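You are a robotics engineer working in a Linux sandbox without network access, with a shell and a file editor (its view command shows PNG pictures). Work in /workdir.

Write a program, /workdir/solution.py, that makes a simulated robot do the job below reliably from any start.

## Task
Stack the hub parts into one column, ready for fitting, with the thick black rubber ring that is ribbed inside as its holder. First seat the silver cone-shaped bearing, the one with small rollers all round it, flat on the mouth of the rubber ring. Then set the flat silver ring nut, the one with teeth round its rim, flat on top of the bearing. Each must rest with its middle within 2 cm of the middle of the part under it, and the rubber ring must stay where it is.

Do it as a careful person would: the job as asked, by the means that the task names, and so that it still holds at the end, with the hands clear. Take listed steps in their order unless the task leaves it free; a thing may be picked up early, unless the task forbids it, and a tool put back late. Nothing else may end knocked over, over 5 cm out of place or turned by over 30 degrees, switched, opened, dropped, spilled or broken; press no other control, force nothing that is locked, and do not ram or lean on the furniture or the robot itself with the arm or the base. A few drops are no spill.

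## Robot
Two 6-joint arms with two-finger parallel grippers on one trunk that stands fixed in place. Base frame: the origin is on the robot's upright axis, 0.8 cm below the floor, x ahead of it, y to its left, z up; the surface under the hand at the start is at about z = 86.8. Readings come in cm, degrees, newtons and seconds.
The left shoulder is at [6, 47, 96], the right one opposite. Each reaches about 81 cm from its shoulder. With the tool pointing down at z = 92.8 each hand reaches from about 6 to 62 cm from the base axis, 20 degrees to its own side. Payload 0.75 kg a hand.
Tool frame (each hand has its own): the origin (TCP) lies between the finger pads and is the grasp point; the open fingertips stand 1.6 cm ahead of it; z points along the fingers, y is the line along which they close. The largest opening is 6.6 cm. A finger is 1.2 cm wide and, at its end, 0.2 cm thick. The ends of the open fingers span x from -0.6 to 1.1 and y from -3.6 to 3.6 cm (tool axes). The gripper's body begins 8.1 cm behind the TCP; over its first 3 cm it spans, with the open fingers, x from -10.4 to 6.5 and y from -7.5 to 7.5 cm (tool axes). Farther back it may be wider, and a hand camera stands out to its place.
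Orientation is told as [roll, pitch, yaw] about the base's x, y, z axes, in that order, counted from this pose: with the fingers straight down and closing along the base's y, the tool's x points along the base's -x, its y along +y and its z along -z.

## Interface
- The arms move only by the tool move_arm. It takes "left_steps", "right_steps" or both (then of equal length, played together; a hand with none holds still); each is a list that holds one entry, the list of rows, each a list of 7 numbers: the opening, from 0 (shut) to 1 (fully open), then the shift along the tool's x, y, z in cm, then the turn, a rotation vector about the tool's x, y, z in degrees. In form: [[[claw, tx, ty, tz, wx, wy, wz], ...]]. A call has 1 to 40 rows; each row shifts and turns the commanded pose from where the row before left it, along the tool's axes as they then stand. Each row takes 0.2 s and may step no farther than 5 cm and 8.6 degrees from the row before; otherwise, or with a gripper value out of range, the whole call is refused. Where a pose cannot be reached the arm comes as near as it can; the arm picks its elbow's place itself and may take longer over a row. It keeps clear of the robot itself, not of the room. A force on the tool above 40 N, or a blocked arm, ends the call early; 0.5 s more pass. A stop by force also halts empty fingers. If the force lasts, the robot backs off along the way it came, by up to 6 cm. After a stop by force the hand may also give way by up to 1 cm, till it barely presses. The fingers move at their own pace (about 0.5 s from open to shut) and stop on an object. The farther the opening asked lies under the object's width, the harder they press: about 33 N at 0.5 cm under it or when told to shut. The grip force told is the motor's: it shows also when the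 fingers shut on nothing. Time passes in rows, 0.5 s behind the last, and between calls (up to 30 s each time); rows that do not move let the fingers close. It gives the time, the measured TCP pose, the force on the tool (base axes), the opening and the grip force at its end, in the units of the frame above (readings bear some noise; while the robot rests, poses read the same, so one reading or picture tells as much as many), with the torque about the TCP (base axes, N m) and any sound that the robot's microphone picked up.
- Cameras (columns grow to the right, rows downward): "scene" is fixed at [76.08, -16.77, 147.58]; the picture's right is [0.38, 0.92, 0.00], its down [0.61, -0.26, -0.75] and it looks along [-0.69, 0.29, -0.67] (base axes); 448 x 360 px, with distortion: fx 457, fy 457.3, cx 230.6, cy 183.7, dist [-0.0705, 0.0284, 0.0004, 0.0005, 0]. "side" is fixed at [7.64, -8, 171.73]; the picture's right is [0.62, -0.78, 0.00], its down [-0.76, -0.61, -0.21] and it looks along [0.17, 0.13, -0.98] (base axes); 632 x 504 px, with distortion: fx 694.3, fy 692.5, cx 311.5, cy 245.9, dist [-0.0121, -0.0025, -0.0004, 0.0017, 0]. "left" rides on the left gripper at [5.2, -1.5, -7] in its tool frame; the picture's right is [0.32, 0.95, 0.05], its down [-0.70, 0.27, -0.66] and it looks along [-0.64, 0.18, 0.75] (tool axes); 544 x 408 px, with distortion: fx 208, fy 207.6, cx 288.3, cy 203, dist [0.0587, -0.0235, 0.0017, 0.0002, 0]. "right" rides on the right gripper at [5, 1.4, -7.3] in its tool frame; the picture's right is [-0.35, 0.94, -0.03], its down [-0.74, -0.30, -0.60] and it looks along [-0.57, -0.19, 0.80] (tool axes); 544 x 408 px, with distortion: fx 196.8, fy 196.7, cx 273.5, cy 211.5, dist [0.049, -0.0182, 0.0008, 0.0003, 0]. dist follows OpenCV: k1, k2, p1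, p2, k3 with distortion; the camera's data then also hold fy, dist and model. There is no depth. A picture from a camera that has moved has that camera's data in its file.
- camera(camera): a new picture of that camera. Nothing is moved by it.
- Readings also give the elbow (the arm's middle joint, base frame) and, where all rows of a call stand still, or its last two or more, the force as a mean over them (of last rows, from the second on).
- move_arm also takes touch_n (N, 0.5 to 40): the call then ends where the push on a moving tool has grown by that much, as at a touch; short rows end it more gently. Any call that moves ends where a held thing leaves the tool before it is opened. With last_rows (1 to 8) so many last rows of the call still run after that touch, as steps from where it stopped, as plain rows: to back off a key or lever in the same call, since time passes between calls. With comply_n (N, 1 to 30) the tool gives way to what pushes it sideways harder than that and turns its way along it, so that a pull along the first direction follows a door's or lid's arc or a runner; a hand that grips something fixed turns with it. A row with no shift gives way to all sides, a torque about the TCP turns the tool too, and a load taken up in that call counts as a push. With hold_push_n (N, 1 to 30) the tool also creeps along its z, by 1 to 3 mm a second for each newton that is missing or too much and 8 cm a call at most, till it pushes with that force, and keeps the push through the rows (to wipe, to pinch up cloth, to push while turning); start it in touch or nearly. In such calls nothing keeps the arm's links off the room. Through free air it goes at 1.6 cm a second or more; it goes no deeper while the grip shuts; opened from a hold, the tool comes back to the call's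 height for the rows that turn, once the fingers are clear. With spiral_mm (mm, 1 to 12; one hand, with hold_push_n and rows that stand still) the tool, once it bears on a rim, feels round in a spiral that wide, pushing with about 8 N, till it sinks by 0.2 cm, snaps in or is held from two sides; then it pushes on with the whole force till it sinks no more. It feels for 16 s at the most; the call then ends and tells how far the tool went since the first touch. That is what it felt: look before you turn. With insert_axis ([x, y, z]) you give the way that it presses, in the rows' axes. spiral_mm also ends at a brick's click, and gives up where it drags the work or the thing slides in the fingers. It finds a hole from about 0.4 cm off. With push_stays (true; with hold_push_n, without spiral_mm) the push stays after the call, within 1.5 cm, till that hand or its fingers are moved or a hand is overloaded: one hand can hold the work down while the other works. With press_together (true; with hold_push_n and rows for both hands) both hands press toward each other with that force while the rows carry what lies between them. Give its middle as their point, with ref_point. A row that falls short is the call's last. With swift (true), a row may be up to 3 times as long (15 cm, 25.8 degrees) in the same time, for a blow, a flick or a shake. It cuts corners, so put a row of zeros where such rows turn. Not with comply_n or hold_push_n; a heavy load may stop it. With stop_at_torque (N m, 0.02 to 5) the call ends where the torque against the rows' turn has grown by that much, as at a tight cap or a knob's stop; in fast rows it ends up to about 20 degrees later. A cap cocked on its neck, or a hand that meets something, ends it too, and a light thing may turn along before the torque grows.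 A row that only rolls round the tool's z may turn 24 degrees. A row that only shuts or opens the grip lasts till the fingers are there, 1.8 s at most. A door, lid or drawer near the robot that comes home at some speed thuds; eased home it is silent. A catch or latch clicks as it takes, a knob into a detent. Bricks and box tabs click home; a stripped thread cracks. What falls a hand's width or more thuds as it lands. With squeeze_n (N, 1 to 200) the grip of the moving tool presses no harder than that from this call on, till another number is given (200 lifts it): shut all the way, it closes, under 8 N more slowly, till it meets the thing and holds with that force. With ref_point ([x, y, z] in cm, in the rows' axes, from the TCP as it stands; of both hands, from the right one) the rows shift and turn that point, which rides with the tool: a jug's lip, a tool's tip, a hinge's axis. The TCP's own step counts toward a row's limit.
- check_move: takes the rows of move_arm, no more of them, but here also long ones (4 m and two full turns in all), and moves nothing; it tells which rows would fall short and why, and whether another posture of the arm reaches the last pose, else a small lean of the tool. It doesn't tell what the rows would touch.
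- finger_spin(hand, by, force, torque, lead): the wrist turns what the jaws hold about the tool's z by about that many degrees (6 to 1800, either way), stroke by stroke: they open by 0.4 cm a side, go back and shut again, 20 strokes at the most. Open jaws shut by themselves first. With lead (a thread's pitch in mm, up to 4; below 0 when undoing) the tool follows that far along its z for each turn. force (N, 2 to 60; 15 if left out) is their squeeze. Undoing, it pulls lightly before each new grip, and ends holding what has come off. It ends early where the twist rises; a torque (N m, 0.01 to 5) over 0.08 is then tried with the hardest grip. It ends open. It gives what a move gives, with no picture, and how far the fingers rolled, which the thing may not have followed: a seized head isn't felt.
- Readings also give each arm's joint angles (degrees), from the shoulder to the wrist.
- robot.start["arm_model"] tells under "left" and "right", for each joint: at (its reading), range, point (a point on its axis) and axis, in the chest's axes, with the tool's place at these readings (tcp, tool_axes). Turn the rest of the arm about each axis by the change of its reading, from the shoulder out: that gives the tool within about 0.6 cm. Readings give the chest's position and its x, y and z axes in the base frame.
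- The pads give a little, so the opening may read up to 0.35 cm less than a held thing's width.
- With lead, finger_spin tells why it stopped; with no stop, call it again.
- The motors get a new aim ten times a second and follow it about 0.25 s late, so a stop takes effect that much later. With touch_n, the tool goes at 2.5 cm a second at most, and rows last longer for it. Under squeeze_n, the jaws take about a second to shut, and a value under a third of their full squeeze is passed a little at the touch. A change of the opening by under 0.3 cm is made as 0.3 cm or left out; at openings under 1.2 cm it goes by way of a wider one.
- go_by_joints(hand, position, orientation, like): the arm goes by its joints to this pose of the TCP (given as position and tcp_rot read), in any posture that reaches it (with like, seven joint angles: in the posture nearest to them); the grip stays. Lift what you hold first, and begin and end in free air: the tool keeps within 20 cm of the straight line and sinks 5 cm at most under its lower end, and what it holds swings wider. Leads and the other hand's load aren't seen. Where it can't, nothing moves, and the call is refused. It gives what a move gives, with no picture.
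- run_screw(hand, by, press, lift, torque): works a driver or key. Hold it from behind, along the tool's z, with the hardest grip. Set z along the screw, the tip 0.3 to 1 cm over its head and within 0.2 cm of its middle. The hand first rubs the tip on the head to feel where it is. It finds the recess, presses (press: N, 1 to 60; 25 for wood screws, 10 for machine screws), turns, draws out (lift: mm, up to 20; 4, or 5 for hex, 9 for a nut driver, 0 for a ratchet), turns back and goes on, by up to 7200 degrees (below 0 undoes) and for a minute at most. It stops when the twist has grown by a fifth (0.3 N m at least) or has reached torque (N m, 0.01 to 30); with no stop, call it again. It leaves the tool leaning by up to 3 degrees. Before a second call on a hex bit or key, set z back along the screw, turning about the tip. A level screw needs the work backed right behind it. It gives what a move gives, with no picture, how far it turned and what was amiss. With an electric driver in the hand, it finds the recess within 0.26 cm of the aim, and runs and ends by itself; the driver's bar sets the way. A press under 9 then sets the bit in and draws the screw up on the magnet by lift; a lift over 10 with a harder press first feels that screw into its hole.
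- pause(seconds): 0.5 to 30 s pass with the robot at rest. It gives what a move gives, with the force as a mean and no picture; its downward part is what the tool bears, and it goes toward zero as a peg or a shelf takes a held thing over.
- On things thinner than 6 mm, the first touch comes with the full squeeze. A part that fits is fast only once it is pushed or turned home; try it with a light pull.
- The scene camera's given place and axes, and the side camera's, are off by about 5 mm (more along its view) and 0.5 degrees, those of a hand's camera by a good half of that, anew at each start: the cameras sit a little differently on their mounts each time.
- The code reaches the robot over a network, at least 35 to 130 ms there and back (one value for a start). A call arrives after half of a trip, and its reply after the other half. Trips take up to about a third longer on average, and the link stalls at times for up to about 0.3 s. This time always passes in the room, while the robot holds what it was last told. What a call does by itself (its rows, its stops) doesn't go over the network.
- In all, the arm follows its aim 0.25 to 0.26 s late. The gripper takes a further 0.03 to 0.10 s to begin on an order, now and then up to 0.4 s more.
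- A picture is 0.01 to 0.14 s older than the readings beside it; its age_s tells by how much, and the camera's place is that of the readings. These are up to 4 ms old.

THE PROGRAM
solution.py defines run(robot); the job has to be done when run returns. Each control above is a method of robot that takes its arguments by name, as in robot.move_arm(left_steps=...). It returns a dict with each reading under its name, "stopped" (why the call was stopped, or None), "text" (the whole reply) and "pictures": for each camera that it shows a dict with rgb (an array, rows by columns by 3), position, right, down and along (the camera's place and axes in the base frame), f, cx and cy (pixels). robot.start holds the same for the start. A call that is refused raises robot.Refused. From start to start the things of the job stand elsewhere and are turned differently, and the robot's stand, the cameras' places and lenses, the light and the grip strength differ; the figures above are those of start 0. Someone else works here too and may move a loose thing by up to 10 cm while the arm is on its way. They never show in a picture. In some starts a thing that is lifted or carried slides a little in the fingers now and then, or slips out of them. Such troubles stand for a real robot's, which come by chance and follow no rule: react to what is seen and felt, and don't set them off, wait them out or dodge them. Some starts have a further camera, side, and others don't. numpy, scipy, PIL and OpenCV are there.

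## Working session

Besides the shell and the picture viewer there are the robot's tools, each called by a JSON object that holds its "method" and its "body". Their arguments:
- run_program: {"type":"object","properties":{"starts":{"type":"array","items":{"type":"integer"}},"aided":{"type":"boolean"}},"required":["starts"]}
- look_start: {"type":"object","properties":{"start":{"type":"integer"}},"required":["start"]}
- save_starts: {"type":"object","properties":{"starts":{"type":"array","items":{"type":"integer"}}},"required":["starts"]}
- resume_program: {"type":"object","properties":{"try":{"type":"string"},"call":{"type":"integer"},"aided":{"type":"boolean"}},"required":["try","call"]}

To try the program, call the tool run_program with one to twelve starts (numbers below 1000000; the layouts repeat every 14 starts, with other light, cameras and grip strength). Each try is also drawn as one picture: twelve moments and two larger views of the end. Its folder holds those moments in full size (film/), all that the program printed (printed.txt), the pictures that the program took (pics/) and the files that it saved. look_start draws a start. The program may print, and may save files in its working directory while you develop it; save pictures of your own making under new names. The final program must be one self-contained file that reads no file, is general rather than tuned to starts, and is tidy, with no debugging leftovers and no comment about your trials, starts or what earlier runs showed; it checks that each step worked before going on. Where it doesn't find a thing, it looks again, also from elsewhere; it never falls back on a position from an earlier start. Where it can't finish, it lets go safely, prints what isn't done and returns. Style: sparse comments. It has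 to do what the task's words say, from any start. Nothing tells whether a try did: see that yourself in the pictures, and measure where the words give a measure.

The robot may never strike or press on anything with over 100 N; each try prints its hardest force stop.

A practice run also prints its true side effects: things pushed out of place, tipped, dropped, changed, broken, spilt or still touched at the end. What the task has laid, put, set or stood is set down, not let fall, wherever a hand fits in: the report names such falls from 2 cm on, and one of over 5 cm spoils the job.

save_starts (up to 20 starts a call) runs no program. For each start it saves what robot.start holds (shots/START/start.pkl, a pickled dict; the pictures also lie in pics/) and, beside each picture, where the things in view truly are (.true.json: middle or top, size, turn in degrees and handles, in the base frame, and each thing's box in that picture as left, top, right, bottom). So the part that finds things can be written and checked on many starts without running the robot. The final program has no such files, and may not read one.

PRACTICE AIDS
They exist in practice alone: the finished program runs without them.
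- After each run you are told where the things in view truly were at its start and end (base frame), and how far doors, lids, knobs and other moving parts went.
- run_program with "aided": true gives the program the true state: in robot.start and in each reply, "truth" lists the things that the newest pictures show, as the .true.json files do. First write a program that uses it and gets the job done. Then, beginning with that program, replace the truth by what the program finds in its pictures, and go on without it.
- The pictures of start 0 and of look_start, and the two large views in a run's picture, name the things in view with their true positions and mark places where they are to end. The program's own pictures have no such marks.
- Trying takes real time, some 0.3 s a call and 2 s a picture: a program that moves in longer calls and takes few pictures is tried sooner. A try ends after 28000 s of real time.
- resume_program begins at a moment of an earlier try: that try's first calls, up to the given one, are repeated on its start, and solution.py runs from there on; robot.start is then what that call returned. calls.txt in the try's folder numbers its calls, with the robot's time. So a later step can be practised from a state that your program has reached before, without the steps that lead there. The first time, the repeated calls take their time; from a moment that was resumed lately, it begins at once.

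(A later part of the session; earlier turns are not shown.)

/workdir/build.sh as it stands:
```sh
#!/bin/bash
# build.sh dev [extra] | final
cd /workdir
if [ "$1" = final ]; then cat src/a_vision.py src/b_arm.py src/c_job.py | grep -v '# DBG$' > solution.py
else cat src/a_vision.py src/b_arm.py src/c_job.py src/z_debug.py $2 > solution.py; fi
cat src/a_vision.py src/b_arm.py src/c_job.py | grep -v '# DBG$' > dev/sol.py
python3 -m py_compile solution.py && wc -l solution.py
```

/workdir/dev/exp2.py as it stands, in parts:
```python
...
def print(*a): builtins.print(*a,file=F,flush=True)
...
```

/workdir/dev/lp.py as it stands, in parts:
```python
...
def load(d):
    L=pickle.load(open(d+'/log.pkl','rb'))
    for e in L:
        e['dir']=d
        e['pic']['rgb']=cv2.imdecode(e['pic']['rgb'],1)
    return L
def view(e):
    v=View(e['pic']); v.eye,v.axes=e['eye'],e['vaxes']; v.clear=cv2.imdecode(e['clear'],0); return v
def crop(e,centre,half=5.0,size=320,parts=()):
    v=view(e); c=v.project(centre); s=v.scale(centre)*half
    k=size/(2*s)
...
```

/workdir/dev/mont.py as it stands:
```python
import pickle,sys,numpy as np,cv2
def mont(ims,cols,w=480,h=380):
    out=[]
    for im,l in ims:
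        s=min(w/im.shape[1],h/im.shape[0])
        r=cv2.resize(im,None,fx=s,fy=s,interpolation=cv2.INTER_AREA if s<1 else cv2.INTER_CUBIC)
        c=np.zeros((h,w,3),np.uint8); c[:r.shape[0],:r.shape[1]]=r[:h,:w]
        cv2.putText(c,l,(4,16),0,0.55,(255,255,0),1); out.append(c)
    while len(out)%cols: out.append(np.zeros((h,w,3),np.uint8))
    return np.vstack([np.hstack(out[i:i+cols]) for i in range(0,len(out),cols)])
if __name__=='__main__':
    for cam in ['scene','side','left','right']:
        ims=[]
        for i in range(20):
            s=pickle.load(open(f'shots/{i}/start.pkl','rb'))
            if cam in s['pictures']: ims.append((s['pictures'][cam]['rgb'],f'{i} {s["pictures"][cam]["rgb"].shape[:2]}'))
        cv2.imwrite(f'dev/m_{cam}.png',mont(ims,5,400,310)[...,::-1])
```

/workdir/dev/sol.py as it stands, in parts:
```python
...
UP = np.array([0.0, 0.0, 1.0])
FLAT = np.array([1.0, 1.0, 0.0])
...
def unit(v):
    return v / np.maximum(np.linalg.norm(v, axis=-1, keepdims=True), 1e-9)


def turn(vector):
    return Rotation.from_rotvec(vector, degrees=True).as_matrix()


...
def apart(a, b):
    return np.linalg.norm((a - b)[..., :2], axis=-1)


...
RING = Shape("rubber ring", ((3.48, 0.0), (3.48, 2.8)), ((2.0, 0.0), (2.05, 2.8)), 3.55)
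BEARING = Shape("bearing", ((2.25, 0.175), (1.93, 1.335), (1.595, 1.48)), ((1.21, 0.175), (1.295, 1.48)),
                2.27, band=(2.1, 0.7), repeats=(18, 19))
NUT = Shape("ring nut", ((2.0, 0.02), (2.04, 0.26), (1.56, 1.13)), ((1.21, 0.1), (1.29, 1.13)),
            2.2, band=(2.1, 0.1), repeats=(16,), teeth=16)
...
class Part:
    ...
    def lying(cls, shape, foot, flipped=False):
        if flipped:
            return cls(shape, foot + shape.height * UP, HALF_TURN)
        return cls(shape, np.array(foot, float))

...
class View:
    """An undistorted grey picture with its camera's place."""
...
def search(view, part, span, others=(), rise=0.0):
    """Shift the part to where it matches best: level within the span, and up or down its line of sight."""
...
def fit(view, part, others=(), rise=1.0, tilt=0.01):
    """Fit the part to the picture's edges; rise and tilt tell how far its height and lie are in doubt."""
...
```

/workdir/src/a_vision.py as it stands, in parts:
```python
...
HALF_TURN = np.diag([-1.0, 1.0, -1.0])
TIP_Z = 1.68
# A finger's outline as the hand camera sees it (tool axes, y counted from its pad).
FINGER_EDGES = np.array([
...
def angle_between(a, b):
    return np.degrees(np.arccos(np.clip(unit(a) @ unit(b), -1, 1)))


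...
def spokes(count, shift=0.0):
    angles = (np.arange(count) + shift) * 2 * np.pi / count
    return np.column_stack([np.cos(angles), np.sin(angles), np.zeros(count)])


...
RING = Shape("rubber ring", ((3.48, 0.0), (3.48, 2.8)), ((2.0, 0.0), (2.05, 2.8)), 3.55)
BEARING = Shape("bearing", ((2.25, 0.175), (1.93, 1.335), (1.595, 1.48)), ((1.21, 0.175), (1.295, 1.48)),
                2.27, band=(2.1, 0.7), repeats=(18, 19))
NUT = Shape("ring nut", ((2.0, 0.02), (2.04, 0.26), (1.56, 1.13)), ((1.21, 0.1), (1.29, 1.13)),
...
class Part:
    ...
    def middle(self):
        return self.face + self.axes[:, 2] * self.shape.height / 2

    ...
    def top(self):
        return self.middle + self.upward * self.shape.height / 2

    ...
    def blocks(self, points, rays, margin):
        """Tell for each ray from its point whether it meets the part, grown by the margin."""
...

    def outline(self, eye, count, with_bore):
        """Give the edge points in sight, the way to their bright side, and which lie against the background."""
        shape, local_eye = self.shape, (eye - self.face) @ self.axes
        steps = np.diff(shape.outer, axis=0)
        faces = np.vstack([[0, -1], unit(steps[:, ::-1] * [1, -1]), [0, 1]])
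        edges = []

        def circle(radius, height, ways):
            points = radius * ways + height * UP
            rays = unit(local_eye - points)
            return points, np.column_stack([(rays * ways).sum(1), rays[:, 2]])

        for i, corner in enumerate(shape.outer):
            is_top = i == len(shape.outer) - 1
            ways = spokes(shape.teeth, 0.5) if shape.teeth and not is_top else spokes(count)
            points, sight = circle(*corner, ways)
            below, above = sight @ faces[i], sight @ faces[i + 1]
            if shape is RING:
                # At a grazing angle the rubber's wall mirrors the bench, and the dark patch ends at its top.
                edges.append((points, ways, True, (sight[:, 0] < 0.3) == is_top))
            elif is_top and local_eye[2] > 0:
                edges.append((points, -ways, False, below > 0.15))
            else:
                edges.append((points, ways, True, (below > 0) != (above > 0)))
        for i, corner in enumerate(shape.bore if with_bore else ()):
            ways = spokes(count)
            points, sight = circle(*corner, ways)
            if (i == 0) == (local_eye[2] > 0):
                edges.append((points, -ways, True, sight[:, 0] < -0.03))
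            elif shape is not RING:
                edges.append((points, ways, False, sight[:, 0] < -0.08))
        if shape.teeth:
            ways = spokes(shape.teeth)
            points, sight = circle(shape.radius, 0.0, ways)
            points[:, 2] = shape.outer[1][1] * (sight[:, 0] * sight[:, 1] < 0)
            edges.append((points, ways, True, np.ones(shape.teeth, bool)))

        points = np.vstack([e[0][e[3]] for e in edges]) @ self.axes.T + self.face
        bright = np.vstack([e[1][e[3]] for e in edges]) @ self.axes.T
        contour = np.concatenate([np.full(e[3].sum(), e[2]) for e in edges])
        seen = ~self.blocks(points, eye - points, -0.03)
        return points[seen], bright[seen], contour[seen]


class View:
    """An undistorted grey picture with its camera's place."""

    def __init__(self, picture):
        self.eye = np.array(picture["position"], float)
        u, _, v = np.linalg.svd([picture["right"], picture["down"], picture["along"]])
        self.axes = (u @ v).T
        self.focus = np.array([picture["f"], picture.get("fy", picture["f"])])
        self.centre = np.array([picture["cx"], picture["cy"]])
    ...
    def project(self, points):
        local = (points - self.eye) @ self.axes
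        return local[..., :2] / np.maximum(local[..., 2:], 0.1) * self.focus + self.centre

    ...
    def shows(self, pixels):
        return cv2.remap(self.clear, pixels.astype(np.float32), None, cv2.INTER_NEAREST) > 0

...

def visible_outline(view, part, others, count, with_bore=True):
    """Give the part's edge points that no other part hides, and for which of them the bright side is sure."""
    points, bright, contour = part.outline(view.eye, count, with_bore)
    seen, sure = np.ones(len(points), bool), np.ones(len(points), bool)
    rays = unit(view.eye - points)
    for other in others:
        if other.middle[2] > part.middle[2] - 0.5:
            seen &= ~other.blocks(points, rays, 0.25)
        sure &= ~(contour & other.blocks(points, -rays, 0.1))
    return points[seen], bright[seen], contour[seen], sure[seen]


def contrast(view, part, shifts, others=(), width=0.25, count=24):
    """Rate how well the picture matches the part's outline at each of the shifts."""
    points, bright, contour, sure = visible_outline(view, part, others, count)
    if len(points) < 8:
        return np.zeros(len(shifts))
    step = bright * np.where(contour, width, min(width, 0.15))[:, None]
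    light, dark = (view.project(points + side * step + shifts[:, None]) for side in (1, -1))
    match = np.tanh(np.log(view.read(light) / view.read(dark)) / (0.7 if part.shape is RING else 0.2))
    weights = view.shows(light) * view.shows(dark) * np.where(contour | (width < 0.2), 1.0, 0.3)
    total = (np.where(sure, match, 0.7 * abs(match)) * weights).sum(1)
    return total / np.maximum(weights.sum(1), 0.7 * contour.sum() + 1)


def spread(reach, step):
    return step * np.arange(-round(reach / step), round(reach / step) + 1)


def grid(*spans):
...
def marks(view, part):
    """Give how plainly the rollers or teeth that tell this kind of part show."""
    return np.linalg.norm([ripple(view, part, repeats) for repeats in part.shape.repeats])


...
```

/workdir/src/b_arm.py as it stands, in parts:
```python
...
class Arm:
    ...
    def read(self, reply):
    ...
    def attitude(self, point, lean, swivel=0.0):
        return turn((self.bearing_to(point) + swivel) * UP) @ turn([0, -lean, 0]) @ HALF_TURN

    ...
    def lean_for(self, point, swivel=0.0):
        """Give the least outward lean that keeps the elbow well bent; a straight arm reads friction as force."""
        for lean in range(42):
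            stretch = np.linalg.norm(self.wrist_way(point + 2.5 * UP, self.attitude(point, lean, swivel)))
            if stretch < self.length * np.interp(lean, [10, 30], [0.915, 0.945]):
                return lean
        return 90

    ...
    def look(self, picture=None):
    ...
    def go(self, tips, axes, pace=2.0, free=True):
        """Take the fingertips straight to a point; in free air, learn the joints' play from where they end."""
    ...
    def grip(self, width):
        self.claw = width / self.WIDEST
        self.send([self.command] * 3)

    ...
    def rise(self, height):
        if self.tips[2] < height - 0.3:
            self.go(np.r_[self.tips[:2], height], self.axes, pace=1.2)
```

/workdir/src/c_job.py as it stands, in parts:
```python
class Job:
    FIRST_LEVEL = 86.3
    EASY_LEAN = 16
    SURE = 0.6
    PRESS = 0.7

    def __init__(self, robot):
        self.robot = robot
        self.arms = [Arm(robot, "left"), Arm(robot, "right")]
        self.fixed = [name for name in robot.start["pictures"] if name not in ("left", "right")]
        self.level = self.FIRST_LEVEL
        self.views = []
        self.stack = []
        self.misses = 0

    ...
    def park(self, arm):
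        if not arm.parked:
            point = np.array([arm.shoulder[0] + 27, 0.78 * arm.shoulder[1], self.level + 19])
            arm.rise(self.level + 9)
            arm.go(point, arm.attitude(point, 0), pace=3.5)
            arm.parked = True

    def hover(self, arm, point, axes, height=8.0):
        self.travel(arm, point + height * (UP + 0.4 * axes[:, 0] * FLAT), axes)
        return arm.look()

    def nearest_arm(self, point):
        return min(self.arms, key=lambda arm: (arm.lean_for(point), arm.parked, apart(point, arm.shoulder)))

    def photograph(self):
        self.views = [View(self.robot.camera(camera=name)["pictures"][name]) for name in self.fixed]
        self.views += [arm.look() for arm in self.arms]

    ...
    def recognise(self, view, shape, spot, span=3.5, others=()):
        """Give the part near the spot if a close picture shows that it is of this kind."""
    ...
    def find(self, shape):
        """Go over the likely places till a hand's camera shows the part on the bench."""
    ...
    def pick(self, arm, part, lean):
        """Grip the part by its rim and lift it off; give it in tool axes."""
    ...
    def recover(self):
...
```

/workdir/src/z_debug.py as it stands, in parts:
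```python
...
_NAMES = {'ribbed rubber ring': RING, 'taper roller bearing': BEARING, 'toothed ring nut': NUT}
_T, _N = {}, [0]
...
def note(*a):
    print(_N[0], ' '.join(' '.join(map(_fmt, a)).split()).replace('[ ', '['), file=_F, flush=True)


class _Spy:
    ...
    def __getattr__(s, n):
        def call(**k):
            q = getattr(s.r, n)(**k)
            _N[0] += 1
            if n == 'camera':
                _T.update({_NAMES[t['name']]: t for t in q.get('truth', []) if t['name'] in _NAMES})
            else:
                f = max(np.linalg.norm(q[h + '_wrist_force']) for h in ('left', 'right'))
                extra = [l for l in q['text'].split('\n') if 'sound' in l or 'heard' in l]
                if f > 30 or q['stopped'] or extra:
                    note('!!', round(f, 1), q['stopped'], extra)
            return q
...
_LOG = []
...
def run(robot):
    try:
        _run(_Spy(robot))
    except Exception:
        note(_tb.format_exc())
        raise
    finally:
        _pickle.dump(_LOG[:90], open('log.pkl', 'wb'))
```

View /workdir/dev/p.png

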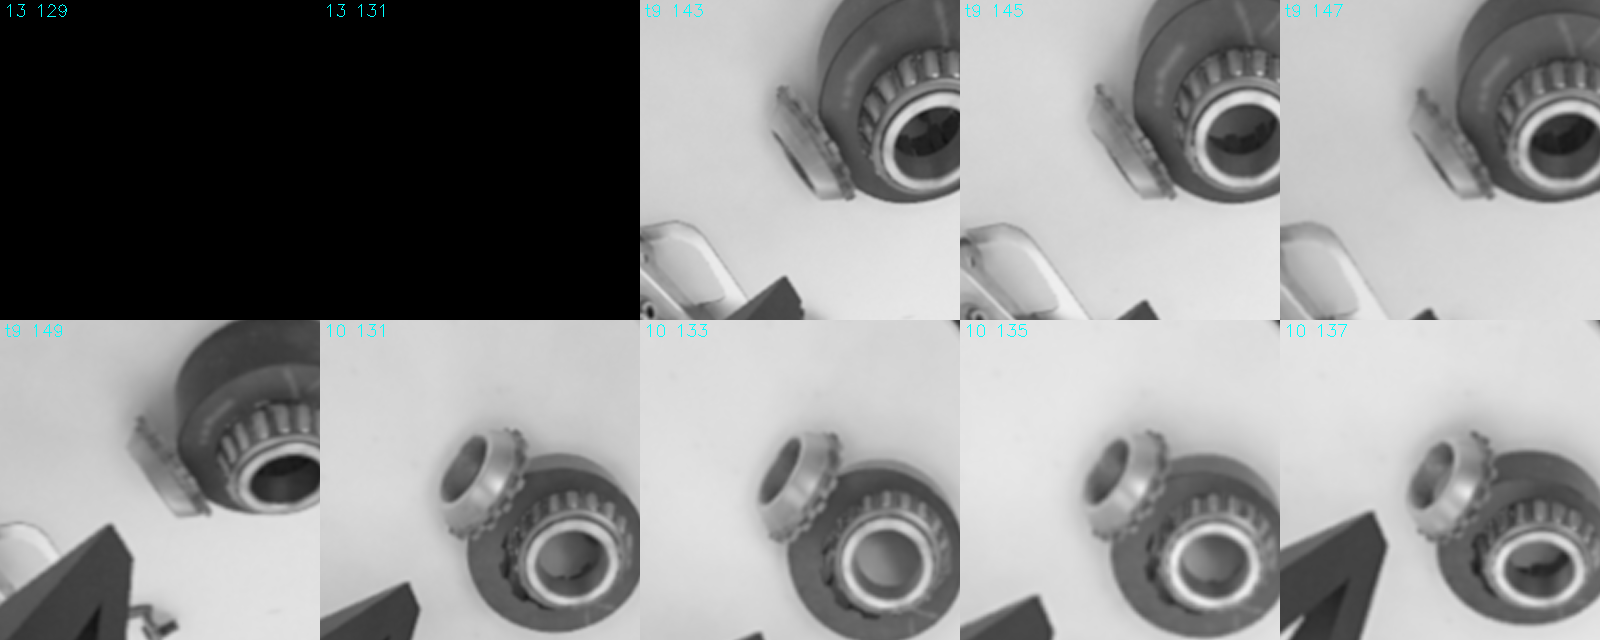

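```bash
cd /workdir && sed -i 's/    PRESS = 0.7/    PRESS = 0.3/' src/c_job.py && python3 - <<'E'
p='src/z_debug.py'; s=open(p).read()
s=s.replace('''            if n == 'camera':
                _T.update({_NAMES[t['name']]: t for t in q.get('truth', []) if t['name'] in _NAMES})
''','''            if n == 'camera':
                _T.update({_NAMES[t['name']]: t for t in q.get('truth', []) if t['name'] in _NAMES})
                if k['camera'] in ('scene', 'side'):
                    pic = dict(q['pictures'][k['camera']]); pic['rgb'] = cv2.imencode('.png', np.asarray(pic['rgb'], np.uint8))[1]
                    _LOG.append(dict(n=_N[0], tags=[k['camera']], arm=k['camera'], pic=pic, truth={k.name: v for k, v in _T.items()}))
''').replace("_LOG[:90]","_LOG[:160]")
open(p,'w').write(s)
p='dev/lp.py'; s=open(p).read()
s=s.replace("v=View(e['pic']); v.eye","v=View(e['pic'])\n    if 'eye' not in e: return v\n    v.eye")
open(p,'w').write(s)
E
cat > dev/odd.py <<'E'


def _work(self):
    pictures = self.robot.start["pictures"]
    self.views = [View(pictures[name]) for name in self.fixed] + [arm.look(pictures[arm.name]) for arm in self.arms]
    self.stack = [Part.lying(RING, self.find(RING).foot)]
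    rng = np.random.default_rng(int(pictures['left']['f'] * 10))
    shape = BEARING if rng.random() < 2 else NUT
    for shape in (BEARING, NUT):
      part = self.find(shape)
      for k in range(4):
        try:
            ring = self.stack[0]
            arm = self.nearest_arm(part.foot)
            lean = max(arm.lean_for(part.foot), min(arm.lean_for(ring.top), 22))
            self.pick(arm, part, lean)
            way = turn(rng.uniform(-50, 50) * UP) @ unit((part.foot - ring.foot) * FLAT)
            goal = ring.foot + way * rng.uniform(3.9, 5.0) + UP * rng.uniform(4.5, 6.5)
            arm.rise(goal[2]); axes = arm.attitude(goal, lean)
            arm.go(goal, axes); arm.holding = False; arm.grip(6.6)
            self.hover(arm, ring.top, axes); self.park(arm); self.photograph()
            t = _T[shape]; c = np.array(t['centre'])
            note('DROP', shape.name, c - ring.foot, t['tilt'])
            arm = self.nearest_arm(c); foot = np.r_[c[:2], self.level]
            axes = arm.attitude(c, min(arm.lean_for(c), 35))
            if 20 < t['tilt'] < 160:
                for sw in (-60, 0, 60):
                    self.hover(arm, ring.top, axes @ turn(sw * UP))
                r = unit((c - ring.foot) * FLAT); tg = np.cross(UP, r); tg *= np.sign(tg @ (arm.shoulder - c))
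                a = ring.foot + 5.1 * r + 1.5 * UP
                arm.grip(0); arm.go(a - 3.8 * tg + 5 * UP, axes); arm.go(a - 3.8 * tg, axes); arm.go(a + 3 * tg, axes, pace=0.8)
                arm.rise(self.level + 8); arm.grip(6.6)
                self.park(arm); self.photograph()
                t = _T[shape]; c = np.array(t['centre']); foot = np.r_[c[:2], self.level]
                note('SHOVED', shape.name, c - ring.foot, t['tilt'], _T[RING]['centre'])
            if t['tilt'] > 160:
                self.hover(arm, foot, axes)
                for h in (5, 3.2, 1.6)[:3 if apart(c, ring.foot) > 8.5 else 2]:
                    arm.go(foot + h * UP, axes); arm.look()
                self.hover(arm, foot, axes @ turn(70 * UP))
                break
            if t['tilt'] > 20: break
            part = self.recognise(self.hover(arm, foot, axes), shape, foot, others=self.stack)
            if not part: note('NOT RECOGNISED'); break
        except Setback as s:
            note('SETBACK', s); self.recover(); break
Job.work = _work
E
./build.sh dev dev/odd.py
```

```text
1026 solution.py
```

{"method": "run_program", "body": {"starts": [0,3,4,12,20], "aided": true}}

```text
start 0: the program ran to its end; ended at 282 s after 244 calls; force stops 0; side effects: none; picture: runs/012_start0/film.png
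truly, at the start (base frame, cm): taper roller bearing middle [34.1, 15.4, 87.6], turned 177.0 degrees; ribbed rubber ring middle [35.0, -0.5, 88.2], turned -94.0 degrees; toothed ring nut middle [34.1, -12.1, 87.4], turned 120.0 degrees; push-fit air connector middle [61.5, -17.0, 88.2], turned 165.0 degrees; rusty stud hook middle [60.8, 9.4, 87.9], turned -121.0 degrees; rusty mounting plate middle [61.7, -10.5, 87.4], turned -58.0 degrees; long guard bracket middle [61.8, 5.8, 87.7], turned -145.0 degrees; adjustable link rod middle [64.1, 2.1, 87.8], turned 129.0 degrees; bolt gauge block middle [54.7, -43.0, 89.3], turned -92.0 degrees; grey mounting plate middle [69.4, -2.9, 87.6], turned 45.0 degrees; rod end middle [69.4, 6.6, 87.6], turned 129.0 degrees; air tube middle [68.9, -24.6, 87.4]; stepped clamp middle [69.1, 25.0, 87.4], turned 23.0 degrees; slide clip middle [72.0, 14.6, 87.3], turned -147.0 degrees; air tube middle [72.9, -24.2, 87.3]; long link strap middle [74.4, -7.8, 86.9], turned -151.0 degrees
truly, at the end (base frame, cm): 
truly, parts that move: parts scale tare button slides from 0 (shut) to 2 (open) mm: -0 at the start, -0 to -0 on the way, -0 at the end

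start 3: the program ran to its end; ended at 307 s after 259 calls; force stops 0; side effects: none; picture: runs/012_start3/film.png
truly, at the start (base frame, cm): taper roller bearing middle [38.5, 14.7, 87.3], turned 11.0 degrees; ribbed rubber ring middle [37.1, 1.9, 88.0], turned 80.0 degrees; toothed ring nut middle [52.9, -5.4, 87.1], turned 82.0 degrees; push-fit air connector middle [65.1, -14.7, 87.9], turned 166.0 degrees; rusty mounting plate middle [65.2, -8.2, 87.2], turned -58.0 degrees; long guard bracket middle [63.2, 7.8, 87.5], turned -142.0 degrees; bolt gauge block middle [54.6, -41.4, 89.1], turned -92.0 degrees; adjustable link rod middle [67.5, 4.4, 87.6], turned 130.0 degrees; rusty stud hook middle [67.0, 15.3, 87.7], turned -159.0 degrees; parts scale tare button middle [58.8, 45.0, 88.5], slid to -0.0 (shut 0.0, open 0.2); air tube middle [72.5, -22.3, 87.1]; grey mounting plate middle [73.7, -0.3, 87.4], turned 56.0 degrees; stepped clamp middle [70.1, 22.6, 87.2], turned 30.0 degrees
truly, at the end (base frame, cm): taper roller bearing middle [30.9, 3.9, 87.3], turned 104.0 degrees; ribbed rubber ring middle [37.0, 1.8, 88.0], turned 83.0 degrees; toothed ring nut middle [37.3, -2.6, 88.7], turned 62.0 degrees; bolt gauge block middle [54.6, -41.4, 89.1], turned -92.0 degrees; parts scale tare button middle [58.8, 45.0, 88.5], slid to -0.0 (shut 0.0, open 0.2); sorting tray middle [58.9, -57.2, 88.3], turned -89.0 degrees; parts scale middle [67.3, 50.6, 87.5], turned -89.0 degrees; sorting tray middle [70.1, -43.9, 88.3], turned -93.0 degrees; six by twenty hex bolt middle [70.7, -40.7, 87.4], turned -79.0 degrees; push-fit air connector middle [65.1, -14.7, 87.9], turned 166.0 degrees; stepped clamp middle [70.1, 22.6, 87.2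], turned 30.0 degrees; rusty stud hook middle [67.0, 15.3, 87.7], turned -159.0 degrees
truly, parts that move: parts scale tare button slides from 0 (shut) to 2 (open) mm: -0 at the start, -0 to -0 on the way, -0 at the end

start 4: the program ran to its end; ended at 236 s after 216 calls; force stops 0; side effects: none; picture: runs/012_start4/film.png
truly, at the start (base frame, cm): taper roller bearing middle [47.6, 17.1, 86.3], turned 30.0 degrees; ribbed rubber ring middle [35.7, -1.1, 86.9], turned 40.0 degrees; toothed ring nut middle [45.5, -17.9, 86.1], turned -9.0 degrees; scouring pad middle [35.3, 73.5, 86.0]; grease brush middle [35.9, 88.5, 86.4], turned -6.0 degrees; grease tin middle [51.3, 74.4, 87.5], turned -90.0 degrees; spray bottle middle [57.4, 89.4, 99.0], turned -70.0 degrees; cleaner timer dial middle [66.8, 62.4, 91.8], turned to 0.0 degrees (shut 0.0, open 180.0); cleaner power switch middle [67.8, 73.9, 91.5], turned to -9.0 degrees (shut -9.0, open 9.0); cleaner start button middle [68.0, 68.8, 91.3], slid to -0.0 (shut 0.0, open 0.2); parts scale tare button middle [52.8, 40.1, 87.4], slid to -0.0 (shut 0.0, open 0.2); vice jaw middle [26.7, 109.5, 91.8], slid to 0.0 (shut 0.0, open 8.0); parts scale middle [61.2, 45.9, 86.4], turned -88.0 degrees; push-fit air connector middle [59.9, -19.5, 86.9], turned 166.0 degrees; rusty mounting plate middle [59.9, -13.0, 86.1], turned -57.0 degrees; cleaner lid middle [77.1, 67.3, 103.1], turned to -0.0 degrees (shut 0.0, open 105.0)
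truly, at the end (base frame, cm): taper roller bearing middle [37.1, 11.6, 86.3], turned -23.0 degrees; ribbed rubber ring middle [36.0, -1.3, 86.9], turned 43.0 degrees; toothed ring nut middle [31.9, -2.5, 87.7], turned -54.0 degrees; parts scale tare button middle [52.8, 40.1, 87.4], slid to -0.0 (shut 0.0, open 0.2); bolt gauge block middle [54.3, -48.6, 88.0], turned -90.0 degrees; parts scale middle [61.2, 45.9, 86.4], turned -88.0 degrees; six by twenty hex bolt middle [63.2, -45.6, 86.3], turned 102.0 degrees; push-fit air connector middle [59.9, -19.5, 86.9], turned 166.0 degrees; sorting tray middle [54.3, -62.1, 87.3], turned -88.0 degrees; six by twenty hex bolt middle [65.9, -45.4, 86.3], turned -78.0 degrees; sorting tray middle [65.3, -48.7, 87.3], turned -92.0 degrees; stepped clamp middle [63.7, 19.2, 86.1], turned 59.0 degrees; air tube middle [67.4, -27.0, 86.1]; six by twenty hex bolt middle [68.2, -45.5, 86.3], turned 93.0 degrees; rusty mounting plate middle [59.9, -13.0, 86.1], turned -57.0 degrees; scouring pad middle [35.3, 73.5, 86.0]
truly, parts that move: cleaner timer dial turns from 0 (shut) to 180 (open) degrees: 0 at the start, 0 to 0 on the way, 0 at the end; cleaner power switch turns from -9 (shut) to 9 (open) degrees: -9 at the start, -9 to -9 on the way, -9 at the end; cleaner start button slides from 0 (shut) to 2 (open) mm: -0 at the start, -0 to -0 on the way, -0 at the end; parts scale tare button slides from 0 (shut) to 2 (open) mm: -0 at the start, -0 to -0 on the way, -0 at the end; vice jaw slides from 0 (shut) to 80 (open) mm: 0 at the start, 0 to 0 on the way, 0 at the end; cleaner lid turns from 0 (shut) to 105 (open) degrees: -0 at the start, -0 to -0 on the way, -0 at the end

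start 12: the program ran to its end; ended at 279 s after 242 calls; force stops 0; side effects: taper bearing on the floor; ring nut was dropped, not set down; taper bearing was dropped, not set down; picture: runs/012_start12/film.png
truly, at the start (base frame, cm): taper roller bearing middle [36.6, 24.0, 86.9], turned -146.0 degrees; ribbed rubber ring middle [34.7, 8.1, 87.5], turned 124.0 degrees; toothed ring nut middle [46.4, -14.1, 86.7], turned 171.0 degrees; parts scale tare button middle [54.5, 51.2, 88.1], slid to -0.0 (shut 0.0, open 0.2); rusty stud hook middle [62.1, 20.1, 87.3], turned -111.0 degrees; stepped clamp middle [71.6, 31.9, 86.8], turned -4.0 degrees; long guard bracket middle [65.4, 12.9, 87.0], turned -140.0 degrees; parts scale middle [64.1, 54.7, 87.0], turned -103.0 degrees; slide clip middle [74.8, 22.5, 86.6], turned -142.0 degrees; adjustable link rod middle [68.0, 9.4, 87.1], turned 134.0 degrees; rod end middle [72.9, 14.3, 86.9], turned 134.0 degrees; amber reflector middle [78.9, 18.5, 86.5], turned -142.0 degrees; tall panel bracket middle [83.1, 31.9, 87.9], turned -143.0 degrees
truly, at the end (base frame, cm): ribbed rubber ring middle [34.3, 7.8, 87.5], turned 125.0 degrees; toothed ring nut middle [16.8, -4.2, 5.2], turned -134.0 degrees; parts scale tare button middle [54.5, 51.2, 88.1], slid to -0.0 (shut 0.0, open 0.2); rusty stud hook middle [62.1, 20.1, 87.3], turned -111.0 degrees; parts scale middle [64.1, 54.7, 87.0], turned -103.0 degrees; stepped clamp middle [71.6, 31.9, 86.8], turned -4.0 degrees
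truly, parts that move: parts scale tare button slides from 0 (shut) to 2 (open) mm: -0 at the start, -0 to -0 on the way, -0 at the end

start 20: the program ran to its end; ended at 99 s after 95 calls; force stops 0; side effects: none; picture: runs/012_start20/film.png
truly, at the start (base frame, cm): taper roller bearing middle [38.7, 28.5, 87.5], turned 72.0 degrees; ribbed rubber ring middle [38.0, 13.8, 88.1], turned 153.0 degrees; toothed ring nut middle [47.4, 8.9, 87.3], turned 88.0 degrees; parts scale tare button middle [50.2, 51.1, 88.7], slid to -0.0 (shut 0.0, open 0.2); push-fit air connector middle [61.3, -8.5, 88.1], turned 169.0 degrees; rusty mounting plate middle [61.1, -2.0, 87.4], turned -55.0 degrees; rusty stud hook middle [57.4, 21.7, 87.9], turned -119.0 degrees; adjustable link rod middle [62.6, 10.8, 87.7], turned 133.0 degrees; stepped clamp middle [61.5, 29.9, 87.4], turned -1.0 degrees; long guard bracket middle [60.1, 14.3, 87.6], turned -141.0 degrees; parts scale middle [59.2, 55.9, 87.6], turned -95.0 degrees; grey mounting plate middle [69.6, 7.0, 87.6], turned 71.0 degrees
truly, at the end (base frame, cm): taper roller bearing middle [43.4, 19.9, 87.5], turned -153.0 degrees; ribbed rubber ring middle [37.8, 14.0, 88.1], turned 159.0 degrees; toothed ring nut middle [40.2, 18.1, 88.9], turned 129.0 degrees; bolt gauge block middle [57.2, -37.8, 89.2], turned -87.0 degrees; parts scale tare button middle [50.2, 51.1, 88.7], slid to -0.0 (shut 0.0, open 0.2); sorting tray middle [57.8, -51.3, 88.5], turned -85.0 degrees; rusty stud hook middle [57.4, 21.7, 87.9], turned -119.0 degrees; stepped clamp middle [61.5, 29.9, 87.4], turned -1.0 degrees; six by twenty hex bolt middle [66.0, -34.3, 87.5], turned 105.0 degrees; parts scale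 middle [59.2, 55.9, 87.6], turned -95.0 degrees; sorting tray middle [68.2, -37.3, 88.5], turned -89.0 degrees; six by twenty hex bolt middle [68.6, -34.0, 87.5], turned -75.0 degrees; long guard bracket middle [60.1, 14.3, 87.6], turned -141.0 degrees; six by twenty hex bolt middle [70.9, -34.0, 87.5], turned 95.0 degrees; channel bracket middle [70.4, 37.8, 88.6], turned 88.0 degrees; sorting tray middle [68.8, -50.8, 88.5], turned -87.0 degrees
truly, parts that move: parts scale tare button slides from 0 (shut) to 2 (open) mm: -0 at the start, -0 to -0 on the way, -0 at the end
```

```bash
cd /workdir && grep -E 'DROP|SHOVED|NOT|SETB|!!' runs/012*/out.txt | cut -c10-150
```

```text
start0/out.txt:37 DROP bearing [-0.29 5.2 2. ] 50
start0/out.txt:38 !! 31.8 None []
start0/out.txt:40 !! 33.5 None []
start0/out.txt:42 !! 30.3 None []
start0/out.txt:55 SHOVED bearing [-2.69 5.7 0.6 ] 0 [35.0, -0.6, 88.2]
start0/out.txt:87 DROP bearing [-3.89 2.2 2.1 ] 58
start0/out.txt:88 !! 30.3 None []
start0/out.txt:90 !! 32.8 None []
start0/out.txt:105 SHOVED bearing [-1.39 6.6 0.6 ] 0 [35.2, -0.5, 88.2]
start0/out.txt:138 DROP bearing [-3.49 2.5 2.1 ] 61
start0/out.txt:139 !! 30.0 None []
start0/out.txt:156 SHOVED bearing [-0.59 7. 0.6 ] 0 [35.4, -0.5, 88.2]
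start0/out.txt:187 DROP bearing [3.71 3.6 2.1 ] 61
start0/out.txt:205 SHOVED bearing [2.51 6.4 0.6 ] 0 [35.4, -0.5, 88.2]
start0/out.txt:242 DROP ring nut [-0.59 -11.5 1.4 ] 1
start0/out.txt:244 NOT RECOGNISED
start12/out.txt:36 DROP bearing [3. 3.26 2.33] 56
start12/out.txt:54 SHOVED bearing [-0.8 5.76 0.83] 0 [34.5, 8.0, 87.5]
start12/out.txt:88 DROP bearing [-1. 4.06 2.43] 61
start12/out.txt:106 SHOVED bearing [-5.8 2.56 0.83] 0 [34.4, 7.8, 87.5]
start12/out.txt:131 !! 14.2 None ['heard: thud']
start12/out.txt:139 DROP bearing [-19.3 -0.84 -85.17] 180
start12/out.txt:186 DROP ring nut [2.4 -3.94 2.33] 68
start12/out.txt:204 SHOVED ring nut [-1.2 -6.94 0.63] 0 [34.3, 7.8, 87.5]
start12/out.txt:232 !! 22.9 None ['heard: thud']
start12/out.txt:240 DROP ring nut [-17.8 -12.54 -80.87] 0
start12/out.txt:242 NOT RECOGNISED
start20/out.txt:37 DROP bearing [5.36 5.86 0.96] 180
start20/out.txt:77 DROP ring nut [4.36 0.46 2.36] 62
start20/out.txt:95 SHOVED ring nut [2.16 4.26 2.36] 58 [37.8, 14.0, 88.1]
start3/out.txt:37 DROP bearing [1.16 5.4 2.45] 59
start3/out.txt:55 SHOVED bearing [-2.74 5.7 0.85] 0 [37.1, 1.9, 88.0]
start3/out.txt:87 DROP bearing [0.16 5.4 2.35] 58
start3/out.txt:105 SHOVED bearing [-3.54 5.1 0.85] 0 [37.1, 1.9, 88.0]
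start3/out.txt:137 DROP bearing [0.66 5.3 2.45] 62
start3/out.txt:155 SHOVED bearing [-3.54 5.2 0.85] 0 [37.0, 1.8, 88.0]
start3/out.txt:188 DROP bearing [-1.94 4.5 2.35] 58
start3/out.txt:206 SHOVED bearing [-5.44 2.8 0.85] 0 [37.0, 1.7, 88.0]
start3/out.txt:241 DROP ring nut [1.76 -3.7 2.25] 62
start3/out.txt:242 !! 30.3 None []
start3/out.txt:259 SHOVED ring nut [0.96 -3.7 2.25] 66 [37.0, 1.8, 88.0]
start4/out.txt:46 DROP bearing [2.27 12.15 0.25] 180
start4/out.txt:92 DROP ring nut [0.47 -4.95 1.65] 65
start4/out.txt:110 SHOVED ring nut [-3.13 -4.65 0.05] 0 [35.7, -1.1, 86.9]
start4/out.txt:143 DROP ring nut [-1.23 -4.35 1.65] 63
start4/out.txt:161 SHOVED ring nut [-4.43 -2.95 0.05] 0 [35.7, -1.0, 86.9]
start4/out.txt:198 DROP ring nut [-3.53 0.05 1.65] 63
start4/out.txt:216 SHOVED ring nut [-2.93 -1.95 1.65] 70 [36.0, -1.3, 86.9]
```

```bash
cd /workdir && python3 - <<'E'
import pickle
s=pickle.load(open('shots/13/start.pkl','rb'))
open('dev/resume_model.py','w').write('''

_MODEL = %r
_run2 = run
def run(robot):
    if 'arm_model' not in robot.start:
        r = robot.pause(seconds=0.5)
        pics = {}
        for c in ('scene', 'side', 'left', 'right'):
            try: pics.update(robot.camera(camera=c)['pictures'])
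            except robot.Refused: pass
        robot.start = {**r, 'arm_model': _MODEL, 'pictures': pics}
    _run2(robot)
''' % s['arm_model'])
E
cat > dev/e3.py <<'E'

def _work(self):
    self.level = 86.2
    foot = np.array([34.0, 1.1, 86.2])
    self.photograph()
    for arm in self.arms:
        for lean in (0, 20):
            axes = arm.attitude(foot, max(lean, arm.lean_for(foot)))
            self.hover(arm, foot, axes)
            for h in (5, 3, 2):
                arm.go(foot + h * UP, axes); arm.look()
Job.work = _work
E
cat dev/e3.py dev/resume_model.py > dev/x.py; ./build.sh dev dev/x.py; tail -2 runs/009_start13/calls.txt
```

```text
1004 solution.py
197 221.1 s camera
198 221.2 s camera
```

{"method": "resume_program", "body": {"try": "009_start13", "call": 123, "aided": true}}

```text
start 13: the program ran to its end; ended at 159 s after 39 calls; force stops 0; side effects: the hand isn't clear of ring nut; picture: runs/013_start13/film.png
truly, at the start (base frame, cm): taper roller bearing middle [45.0, 22.9, 86.9], turned 17.0 degrees; ribbed rubber ring middle [37.1, 12.5, 87.6], turned -64.0 degrees; toothed ring nut middle [34.2, -14.7, 86.8], turned 151.0 degrees; rusty stud hook middle [62.3, 16.1, 87.3], turned -118.0 degrees; stepped clamp middle [65.7, 25.3, 86.8], turned 21.0 degrees; long guard bracket middle [63.2, 10.2, 87.1], turned -137.0 degrees; push-fit air connector middle [66.2, -12.4, 87.5], turned 174.0 degrees; rusty mounting plate middle [65.4, -5.9, 86.8], turned -50.0 degrees; adjustable link rod middle [66.0, 6.9, 87.2], turned 138.0 degrees; channel bracket middle [69.4, 33.6, 88.0], turned 154.0 degrees; slide clip middle [72.0, 20.4, 86.7], turned -139.0 degrees; rod end middle [70.6, 12.0, 87.0], turned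 138.0 degrees; parts scale middle [59.9, 51.9, 87.1], turned -82.0 degrees; amber reflector middle [75.8, 13.4, 86.6], turned -109.0 degrees; tall panel bracket middle [78.8, 32.5, 88.0], turned -140.0 degrees; tall panel bracket middle [80.2, 22.0, 88.0], turned 90.0 degrees
truly, at the end (base frame, cm): taper roller bearing middle [37.3, 12.3, 89.7], turned 1.0 degrees; ribbed rubber ring middle [37.1, 12.5, 87.6], turned -64.0 degrees; toothed ring nut middle [34.0, 1.1, 86.8], turned 166.0 degrees; long guard bracket middle [63.2, 10.2, 87.1], turned -137.0 degrees; adjustable link rod middle [66.0, 6.9, 87.2], turned 138.0 degrees; rusty stud hook middle [62.3, 16.1, 87.3], turned -118.0 degrees; rusty mounting plate middle [65.4, -5.9, 86.8], turned -50.0 degrees; push-fit air connector middle [66.2, -12.4, 87.5], turned 174.0 degrees; parts scale middle [59.9, 51.9, 87.1], turned -82.0 degrees; rod end middle [70.6, 12.0, 87.0], turned 138.0 degrees; stepped clamp middle [65.7, 25.3, 86.8], turned 21.0 degrees; grey mounting plate middle [74.5, 3.2, 87.0], turned 40.0 degrees; channel bracket middle [69.4, 33.6, 88.0], turned 154.0 degrees; slide clip middle [72.0, 20.4, 86.7], turned -139.0 degrees
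truly, parts that move: parts scale tare button slides from 0 (shut) to 2 (open) mm: -0 at the start, -0 to -0 on the way, -0 at the end
```

```bash
cd /workdir && cat > dev/tflip.py <<'E'
import sys; sys.path.insert(0,'dev')
from lp import *
np.set_printoptions(precision=2,suppress=True)
ims=[]
for d,sh in (('runs/013_start13',NUT),('runs/012_start20',BEARING),('runs/012_start4',BEARING)):
    L=[e for e in load(d) if sh.name in e['truth'] and e['truth'][sh.name]['tilt']>170]
    near=[e for e in L if 'p' in e and apart(e['p'],np.array(e['truth'][sh.name]['centre']))<5]
    far=[e for e in L if 'p' not in e][:2]
    for i,e in enumerate(far+(near[::2] if sh is NUT else near[:4:3])):
        v=view(e); c=np.array(e['truth'][sh.name]['centre'])
        p=fit(v,search(v,Part.lying(sh,c-sh.height/2*UP,True),2.,(),0.6),tilt=3.0)
        ims.append((crop(e,p.middle,3.2,320,[p]),f"{e['arm']} {e['n']} {p.score:.2f}"))
cv2.imwrite('dev/p.png',mont(ims[:15],5,320,320))
E
python3 dev/tflip.py
```

```text
(no output)
```

View /workdir/dev/p.png

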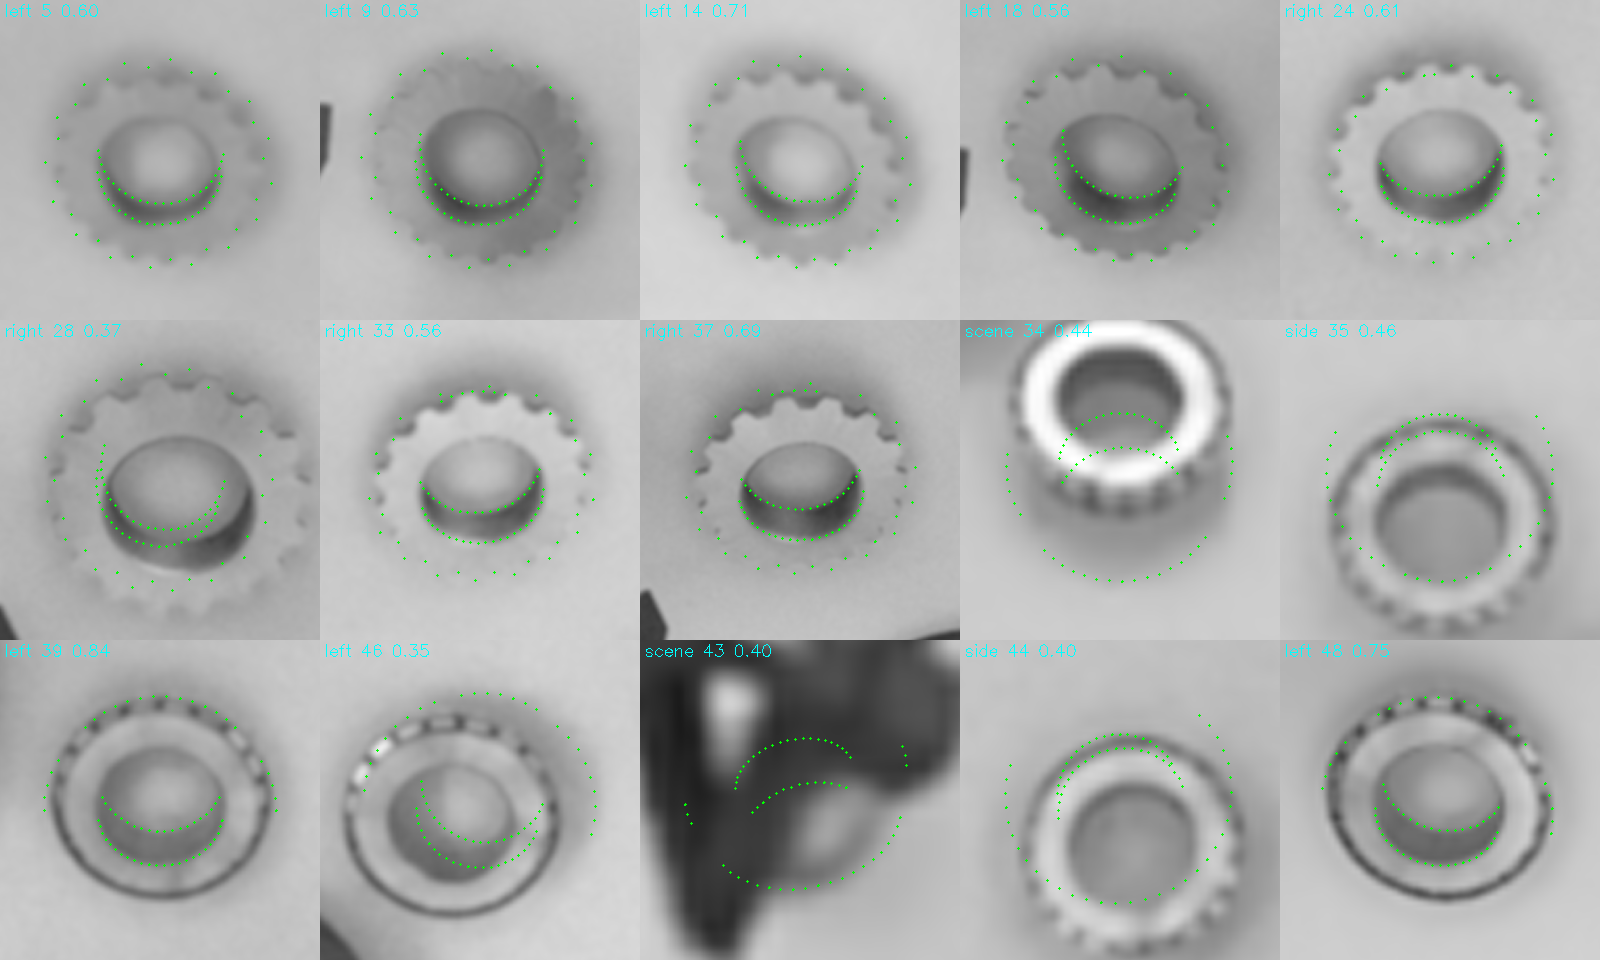

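```bash
cd /workdir && python3 - <<'E'
p='src/a_vision.py'; s=open(p).read()
old=s[s.index("    def outline(self"):s.index("class View:")]
new='''    def outline(self, eye, count, with_bore):
        """Give the edge points in sight, the way to their bright side, and the kind of each edge."""
        shape, local_eye = self.shape, (eye - self.face) @ self.axes
        narrow_end = local_eye[2] > 0
        steps = np.diff(shape.outer, axis=0)
        faces = np.vstack([[0, -1], unit(steps[:, ::-1] * [1, -1]), [0, 1]])
        edges = []

        def circle(radius, height, ways):
            points = radius * ways + height * UP
            rays = unit(local_eye - points)
            return points, np.column_stack([(rays * ways).sum(1), rays[:, 2]])

        for i, corner in enumerate(shape.outer):
            is_top = i == len(shape.outer) - 1
            ways = spokes(shape.teeth, 0.5) if shape.teeth and not is_top else spokes(count)
            points, sight = circle(*corner, ways)
            below, above = sight @ faces[i], sight @ faces[i + 1]
            if shape is RING:
                # At a grazing angle the rubber's wall mirrors the bench, and the dark patch ends at its top.
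                edges.append((points, ways, CONTOUR, (sight[:, 0] < 0.3) == is_top))
            elif is_top if narrow_end else i == 0:
                edges.append((points, -ways, CREASE, np.minimum(below, above) > 0.15))
            elif narrow_end or not shape.teeth:
                edges.append((points, ways, CONTOUR, (below > 0) != (above > 0)))
        for i, corner in enumerate(shape.bore if with_bore else ()):
            ways = spokes(count)
            points, sight = circle(*corner, ways)
            if (i == 0) == narrow_end:
                edges.append((points, -ways, CONTOUR, sight[:, 0] < -0.03))
            elif shape is not RING:
                edges.append((points, ways, CREASE, sight[:, 0] < -0.08))
                edges.append((points, ways, LIP if narrow_end else CREASE, sight[:, 0] >= -0.08))
        if shape.teeth:
            ways = spokes(shape.teeth)
            points, sight = circle(shape.radius, 0.0, ways)
            if narrow_end:
                points[:, 2] = shape.outer[1][1] * (sight[:, 0] < 0)
                edges.append((points, ways, CONTOUR, np.ones(shape.teeth, bool)))
            else:
                edges.append((points, -ways, CREASE, sight[:, 0] > 0))

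        points = np.vstack([e[0][e[3]] for e in edges]) @ self.axes.T + self.face
        bright = np.vstack([e[1][e[3]] for e in edges]) @ self.axes.T
        kinds = np.concatenate([np.full(e[3].sum(), e[2]) for e in edges])
        seen = ~self.blocks(points, eye - points, -0.03)
        return points[seen], bright[seen], kinds[seen]


'''
s=s.replace(old,new)
s=s.replace('''TIP_Z = 1.68
''','''# Kinds of edge: dark against the background, between two faces, and bright against the background.
CONTOUR, CREASE, LIP = range(3)
TIP_Z = 1.68
''')
old=s[s.index("def visible_outline("):s.index("def spread(")]
new='''def visible_outline(view, part, others, count, with_bore=True):
    """Give the part's edge points that show among the other parts, and for which the bright side is sure."""
    points, bright, kinds = part.outline(view.eye, count, with_bore)
    hidden, backed = np.zeros((2, len(points)), bool)
    rays = unit(view.eye - points)
    for other in others:
        if other.middle[2] > part.middle[2] - 0.5 or apart(other.middle, part.middle) > other.shape.radius:
            hidden |= other.blocks(points, rays, 0.25)
        backed |= other.blocks(points, -rays, 0.1)
    seen = ~hidden & (backed | (kinds != LIP))
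    sure = ~backed | (kinds != CONTOUR)
    return points[seen], bright[seen], kinds[seen] == CONTOUR, sure[seen]


def contrast(view, part, shifts, others=(), width=0.25, count=24):
    """Rate how well the picture matches the part's outline at each of the shifts."""
    points, bright, contour, sure = visible_outline(view, part, others, count)
    if len(points) < 8:
        return np.zeros(len(shifts))
    step = bright * np.where(contour | part.flipped, width, min(width, 0.15))[:, None]
    light, dark = (view.project(points + side * step + shifts[:, None]) for side in (1, -1))
    match = np.tanh(np.log(view.read(light) / view.read(dark)) / (0.7 if part.shape is RING else 0.2))
    worth = np.where((contour != part.flipped) | (width < 0.2), 1.0, 0.3)
    weights = view.shows(light) * view.shows(dark) * worth
    total = (np.where(sure, match, 0.7 * abs(match)) * weights).sum(1)
    return total / np.maximum(weights.sum(1), 0.65 * worth.sum() + 1)


'''
s=s.replace(old,new)
s=s.replace('''((2.25, 0.175), (1.93, 1.335), (1.595, 1.48)), ((1.21, 0.175), (1.295, 1.48)),
                2.27''','''((1.95, 0.0), (2.25, 0.175), (1.93, 1.335), (1.595, 1.48)),
                ((1.27, 0.06), (1.295, 1.48)), 2.27''')
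open(p,'w').write(s)
E
./build.sh dev; cat > dev/tall.py <<'E'
import sys; sys.path.insert(0,'dev')
from lp import *
import glob,collections
np.set_printoptions(precision=2,suppress=True,linewidth=200)
def truth_parts(e):
    out={}
    for sh in (RING,BEARING,NUT):
        t=e['truth'].get(sh.name)
        if t: out[sh]=(Part.lying(sh,np.array(t['centre'])-sh.height/2*UP,t['tilt']>90),min(t['tilt'],180-t['tilt']))
    return out
if __name__=='__main__':
  R=collections.defaultdict(list)
  for d in sorted(glob.glob('runs/00[89]_*')+glob.glob('runs/01[23]_*')):
    for e in load(d)[:45]:
        if 'p' not in e or e['holding']: continue
        T=truth_parts(e)
        if RING not in T: continue
        for sh in (BEARING,NUT):
            if sh not in T: continue
            p,tilt=T[sh]
            if tilt>5 or apart(p.middle,e['p'])>5 or e['p'][2]-p.middle[2]>11 or p.foot[2]>T[RING][0].foot[2]+0.3: continue
            v=view(e); oth=[T[RING][0]]
            f=fit(v,search(v,p,2.,oth,0.6),oth,tilt=3.0)
            R[sh.name,bool(p.flipped),bool(apart(p.middle,oth[0].middle)<8)].append([f.score,marks(v,f),f.middle[2]-p.middle[2],angle_between(f.upward,UP)])
  for k,r in R.items(): print(k,len(r),np.percentile(r,[0,10,50,100],axis=0).T.round(2).tolist())
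E
python3 dev/tall.py; python3 dev/tflip.py
```

```text
989 solution.py
('bearing', False, False) 109 [[0.9, 0.93, 0.96, 0.99], [0.19, 0.24, 0.3, 0.41], [-0.22, -0.05, 0.07, 0.35], [0.02, 0.26, 0.58, 5.66]]
('ring nut', False, False) 125 [[0.73, 0.83, 0.93, 0.98], [0.17, 0.23, 0.31, 0.47], [-0.19, -0.09, 0.13, 0.78], [0.04, 0.15, 0.47, 6.67]]
('ring nut', True, False) 17 [[0.23, 0.33, 0.77, 0.83], [0.01, 0.01, 0.02, 0.06], [-0.17, 0.24, 0.72, 1.14], [0.38, 1.35, 3.23, 11.02]]
('bearing', False, True) 30 [[0.83, 0.84, 0.88, 0.97], [0.21, 0.23, 0.3, 0.41], [-0.12, -0.08, 0.06, 0.33], [0.19, 0.26, 0.46, 1.05]]
('bearing', True, True) 4 [[0.8, 0.81, 0.86, 0.93], [0.08, 0.09, 0.13, 0.19], [0.02, 0.05, 0.14, 0.2], [0.37, 0.45, 0.76, 1.68]]
('bearing', True, False) 5 [[0.77, 0.8, 0.84, 0.93], [0.07, 0.08, 0.17, 0.3], [0.11, 0.13, 0.17, 0.23], [0.45, 0.49, 0.96, 1.56]]
('ring nut', False, True) 2 [[0.92, 0.92, 0.93, 0.95], [0.26, 0.26, 0.27, 0.29], [0.65, 0.66, 0.69, 0.72], [0.11, 0.2, 0.54, 0.97]]
```

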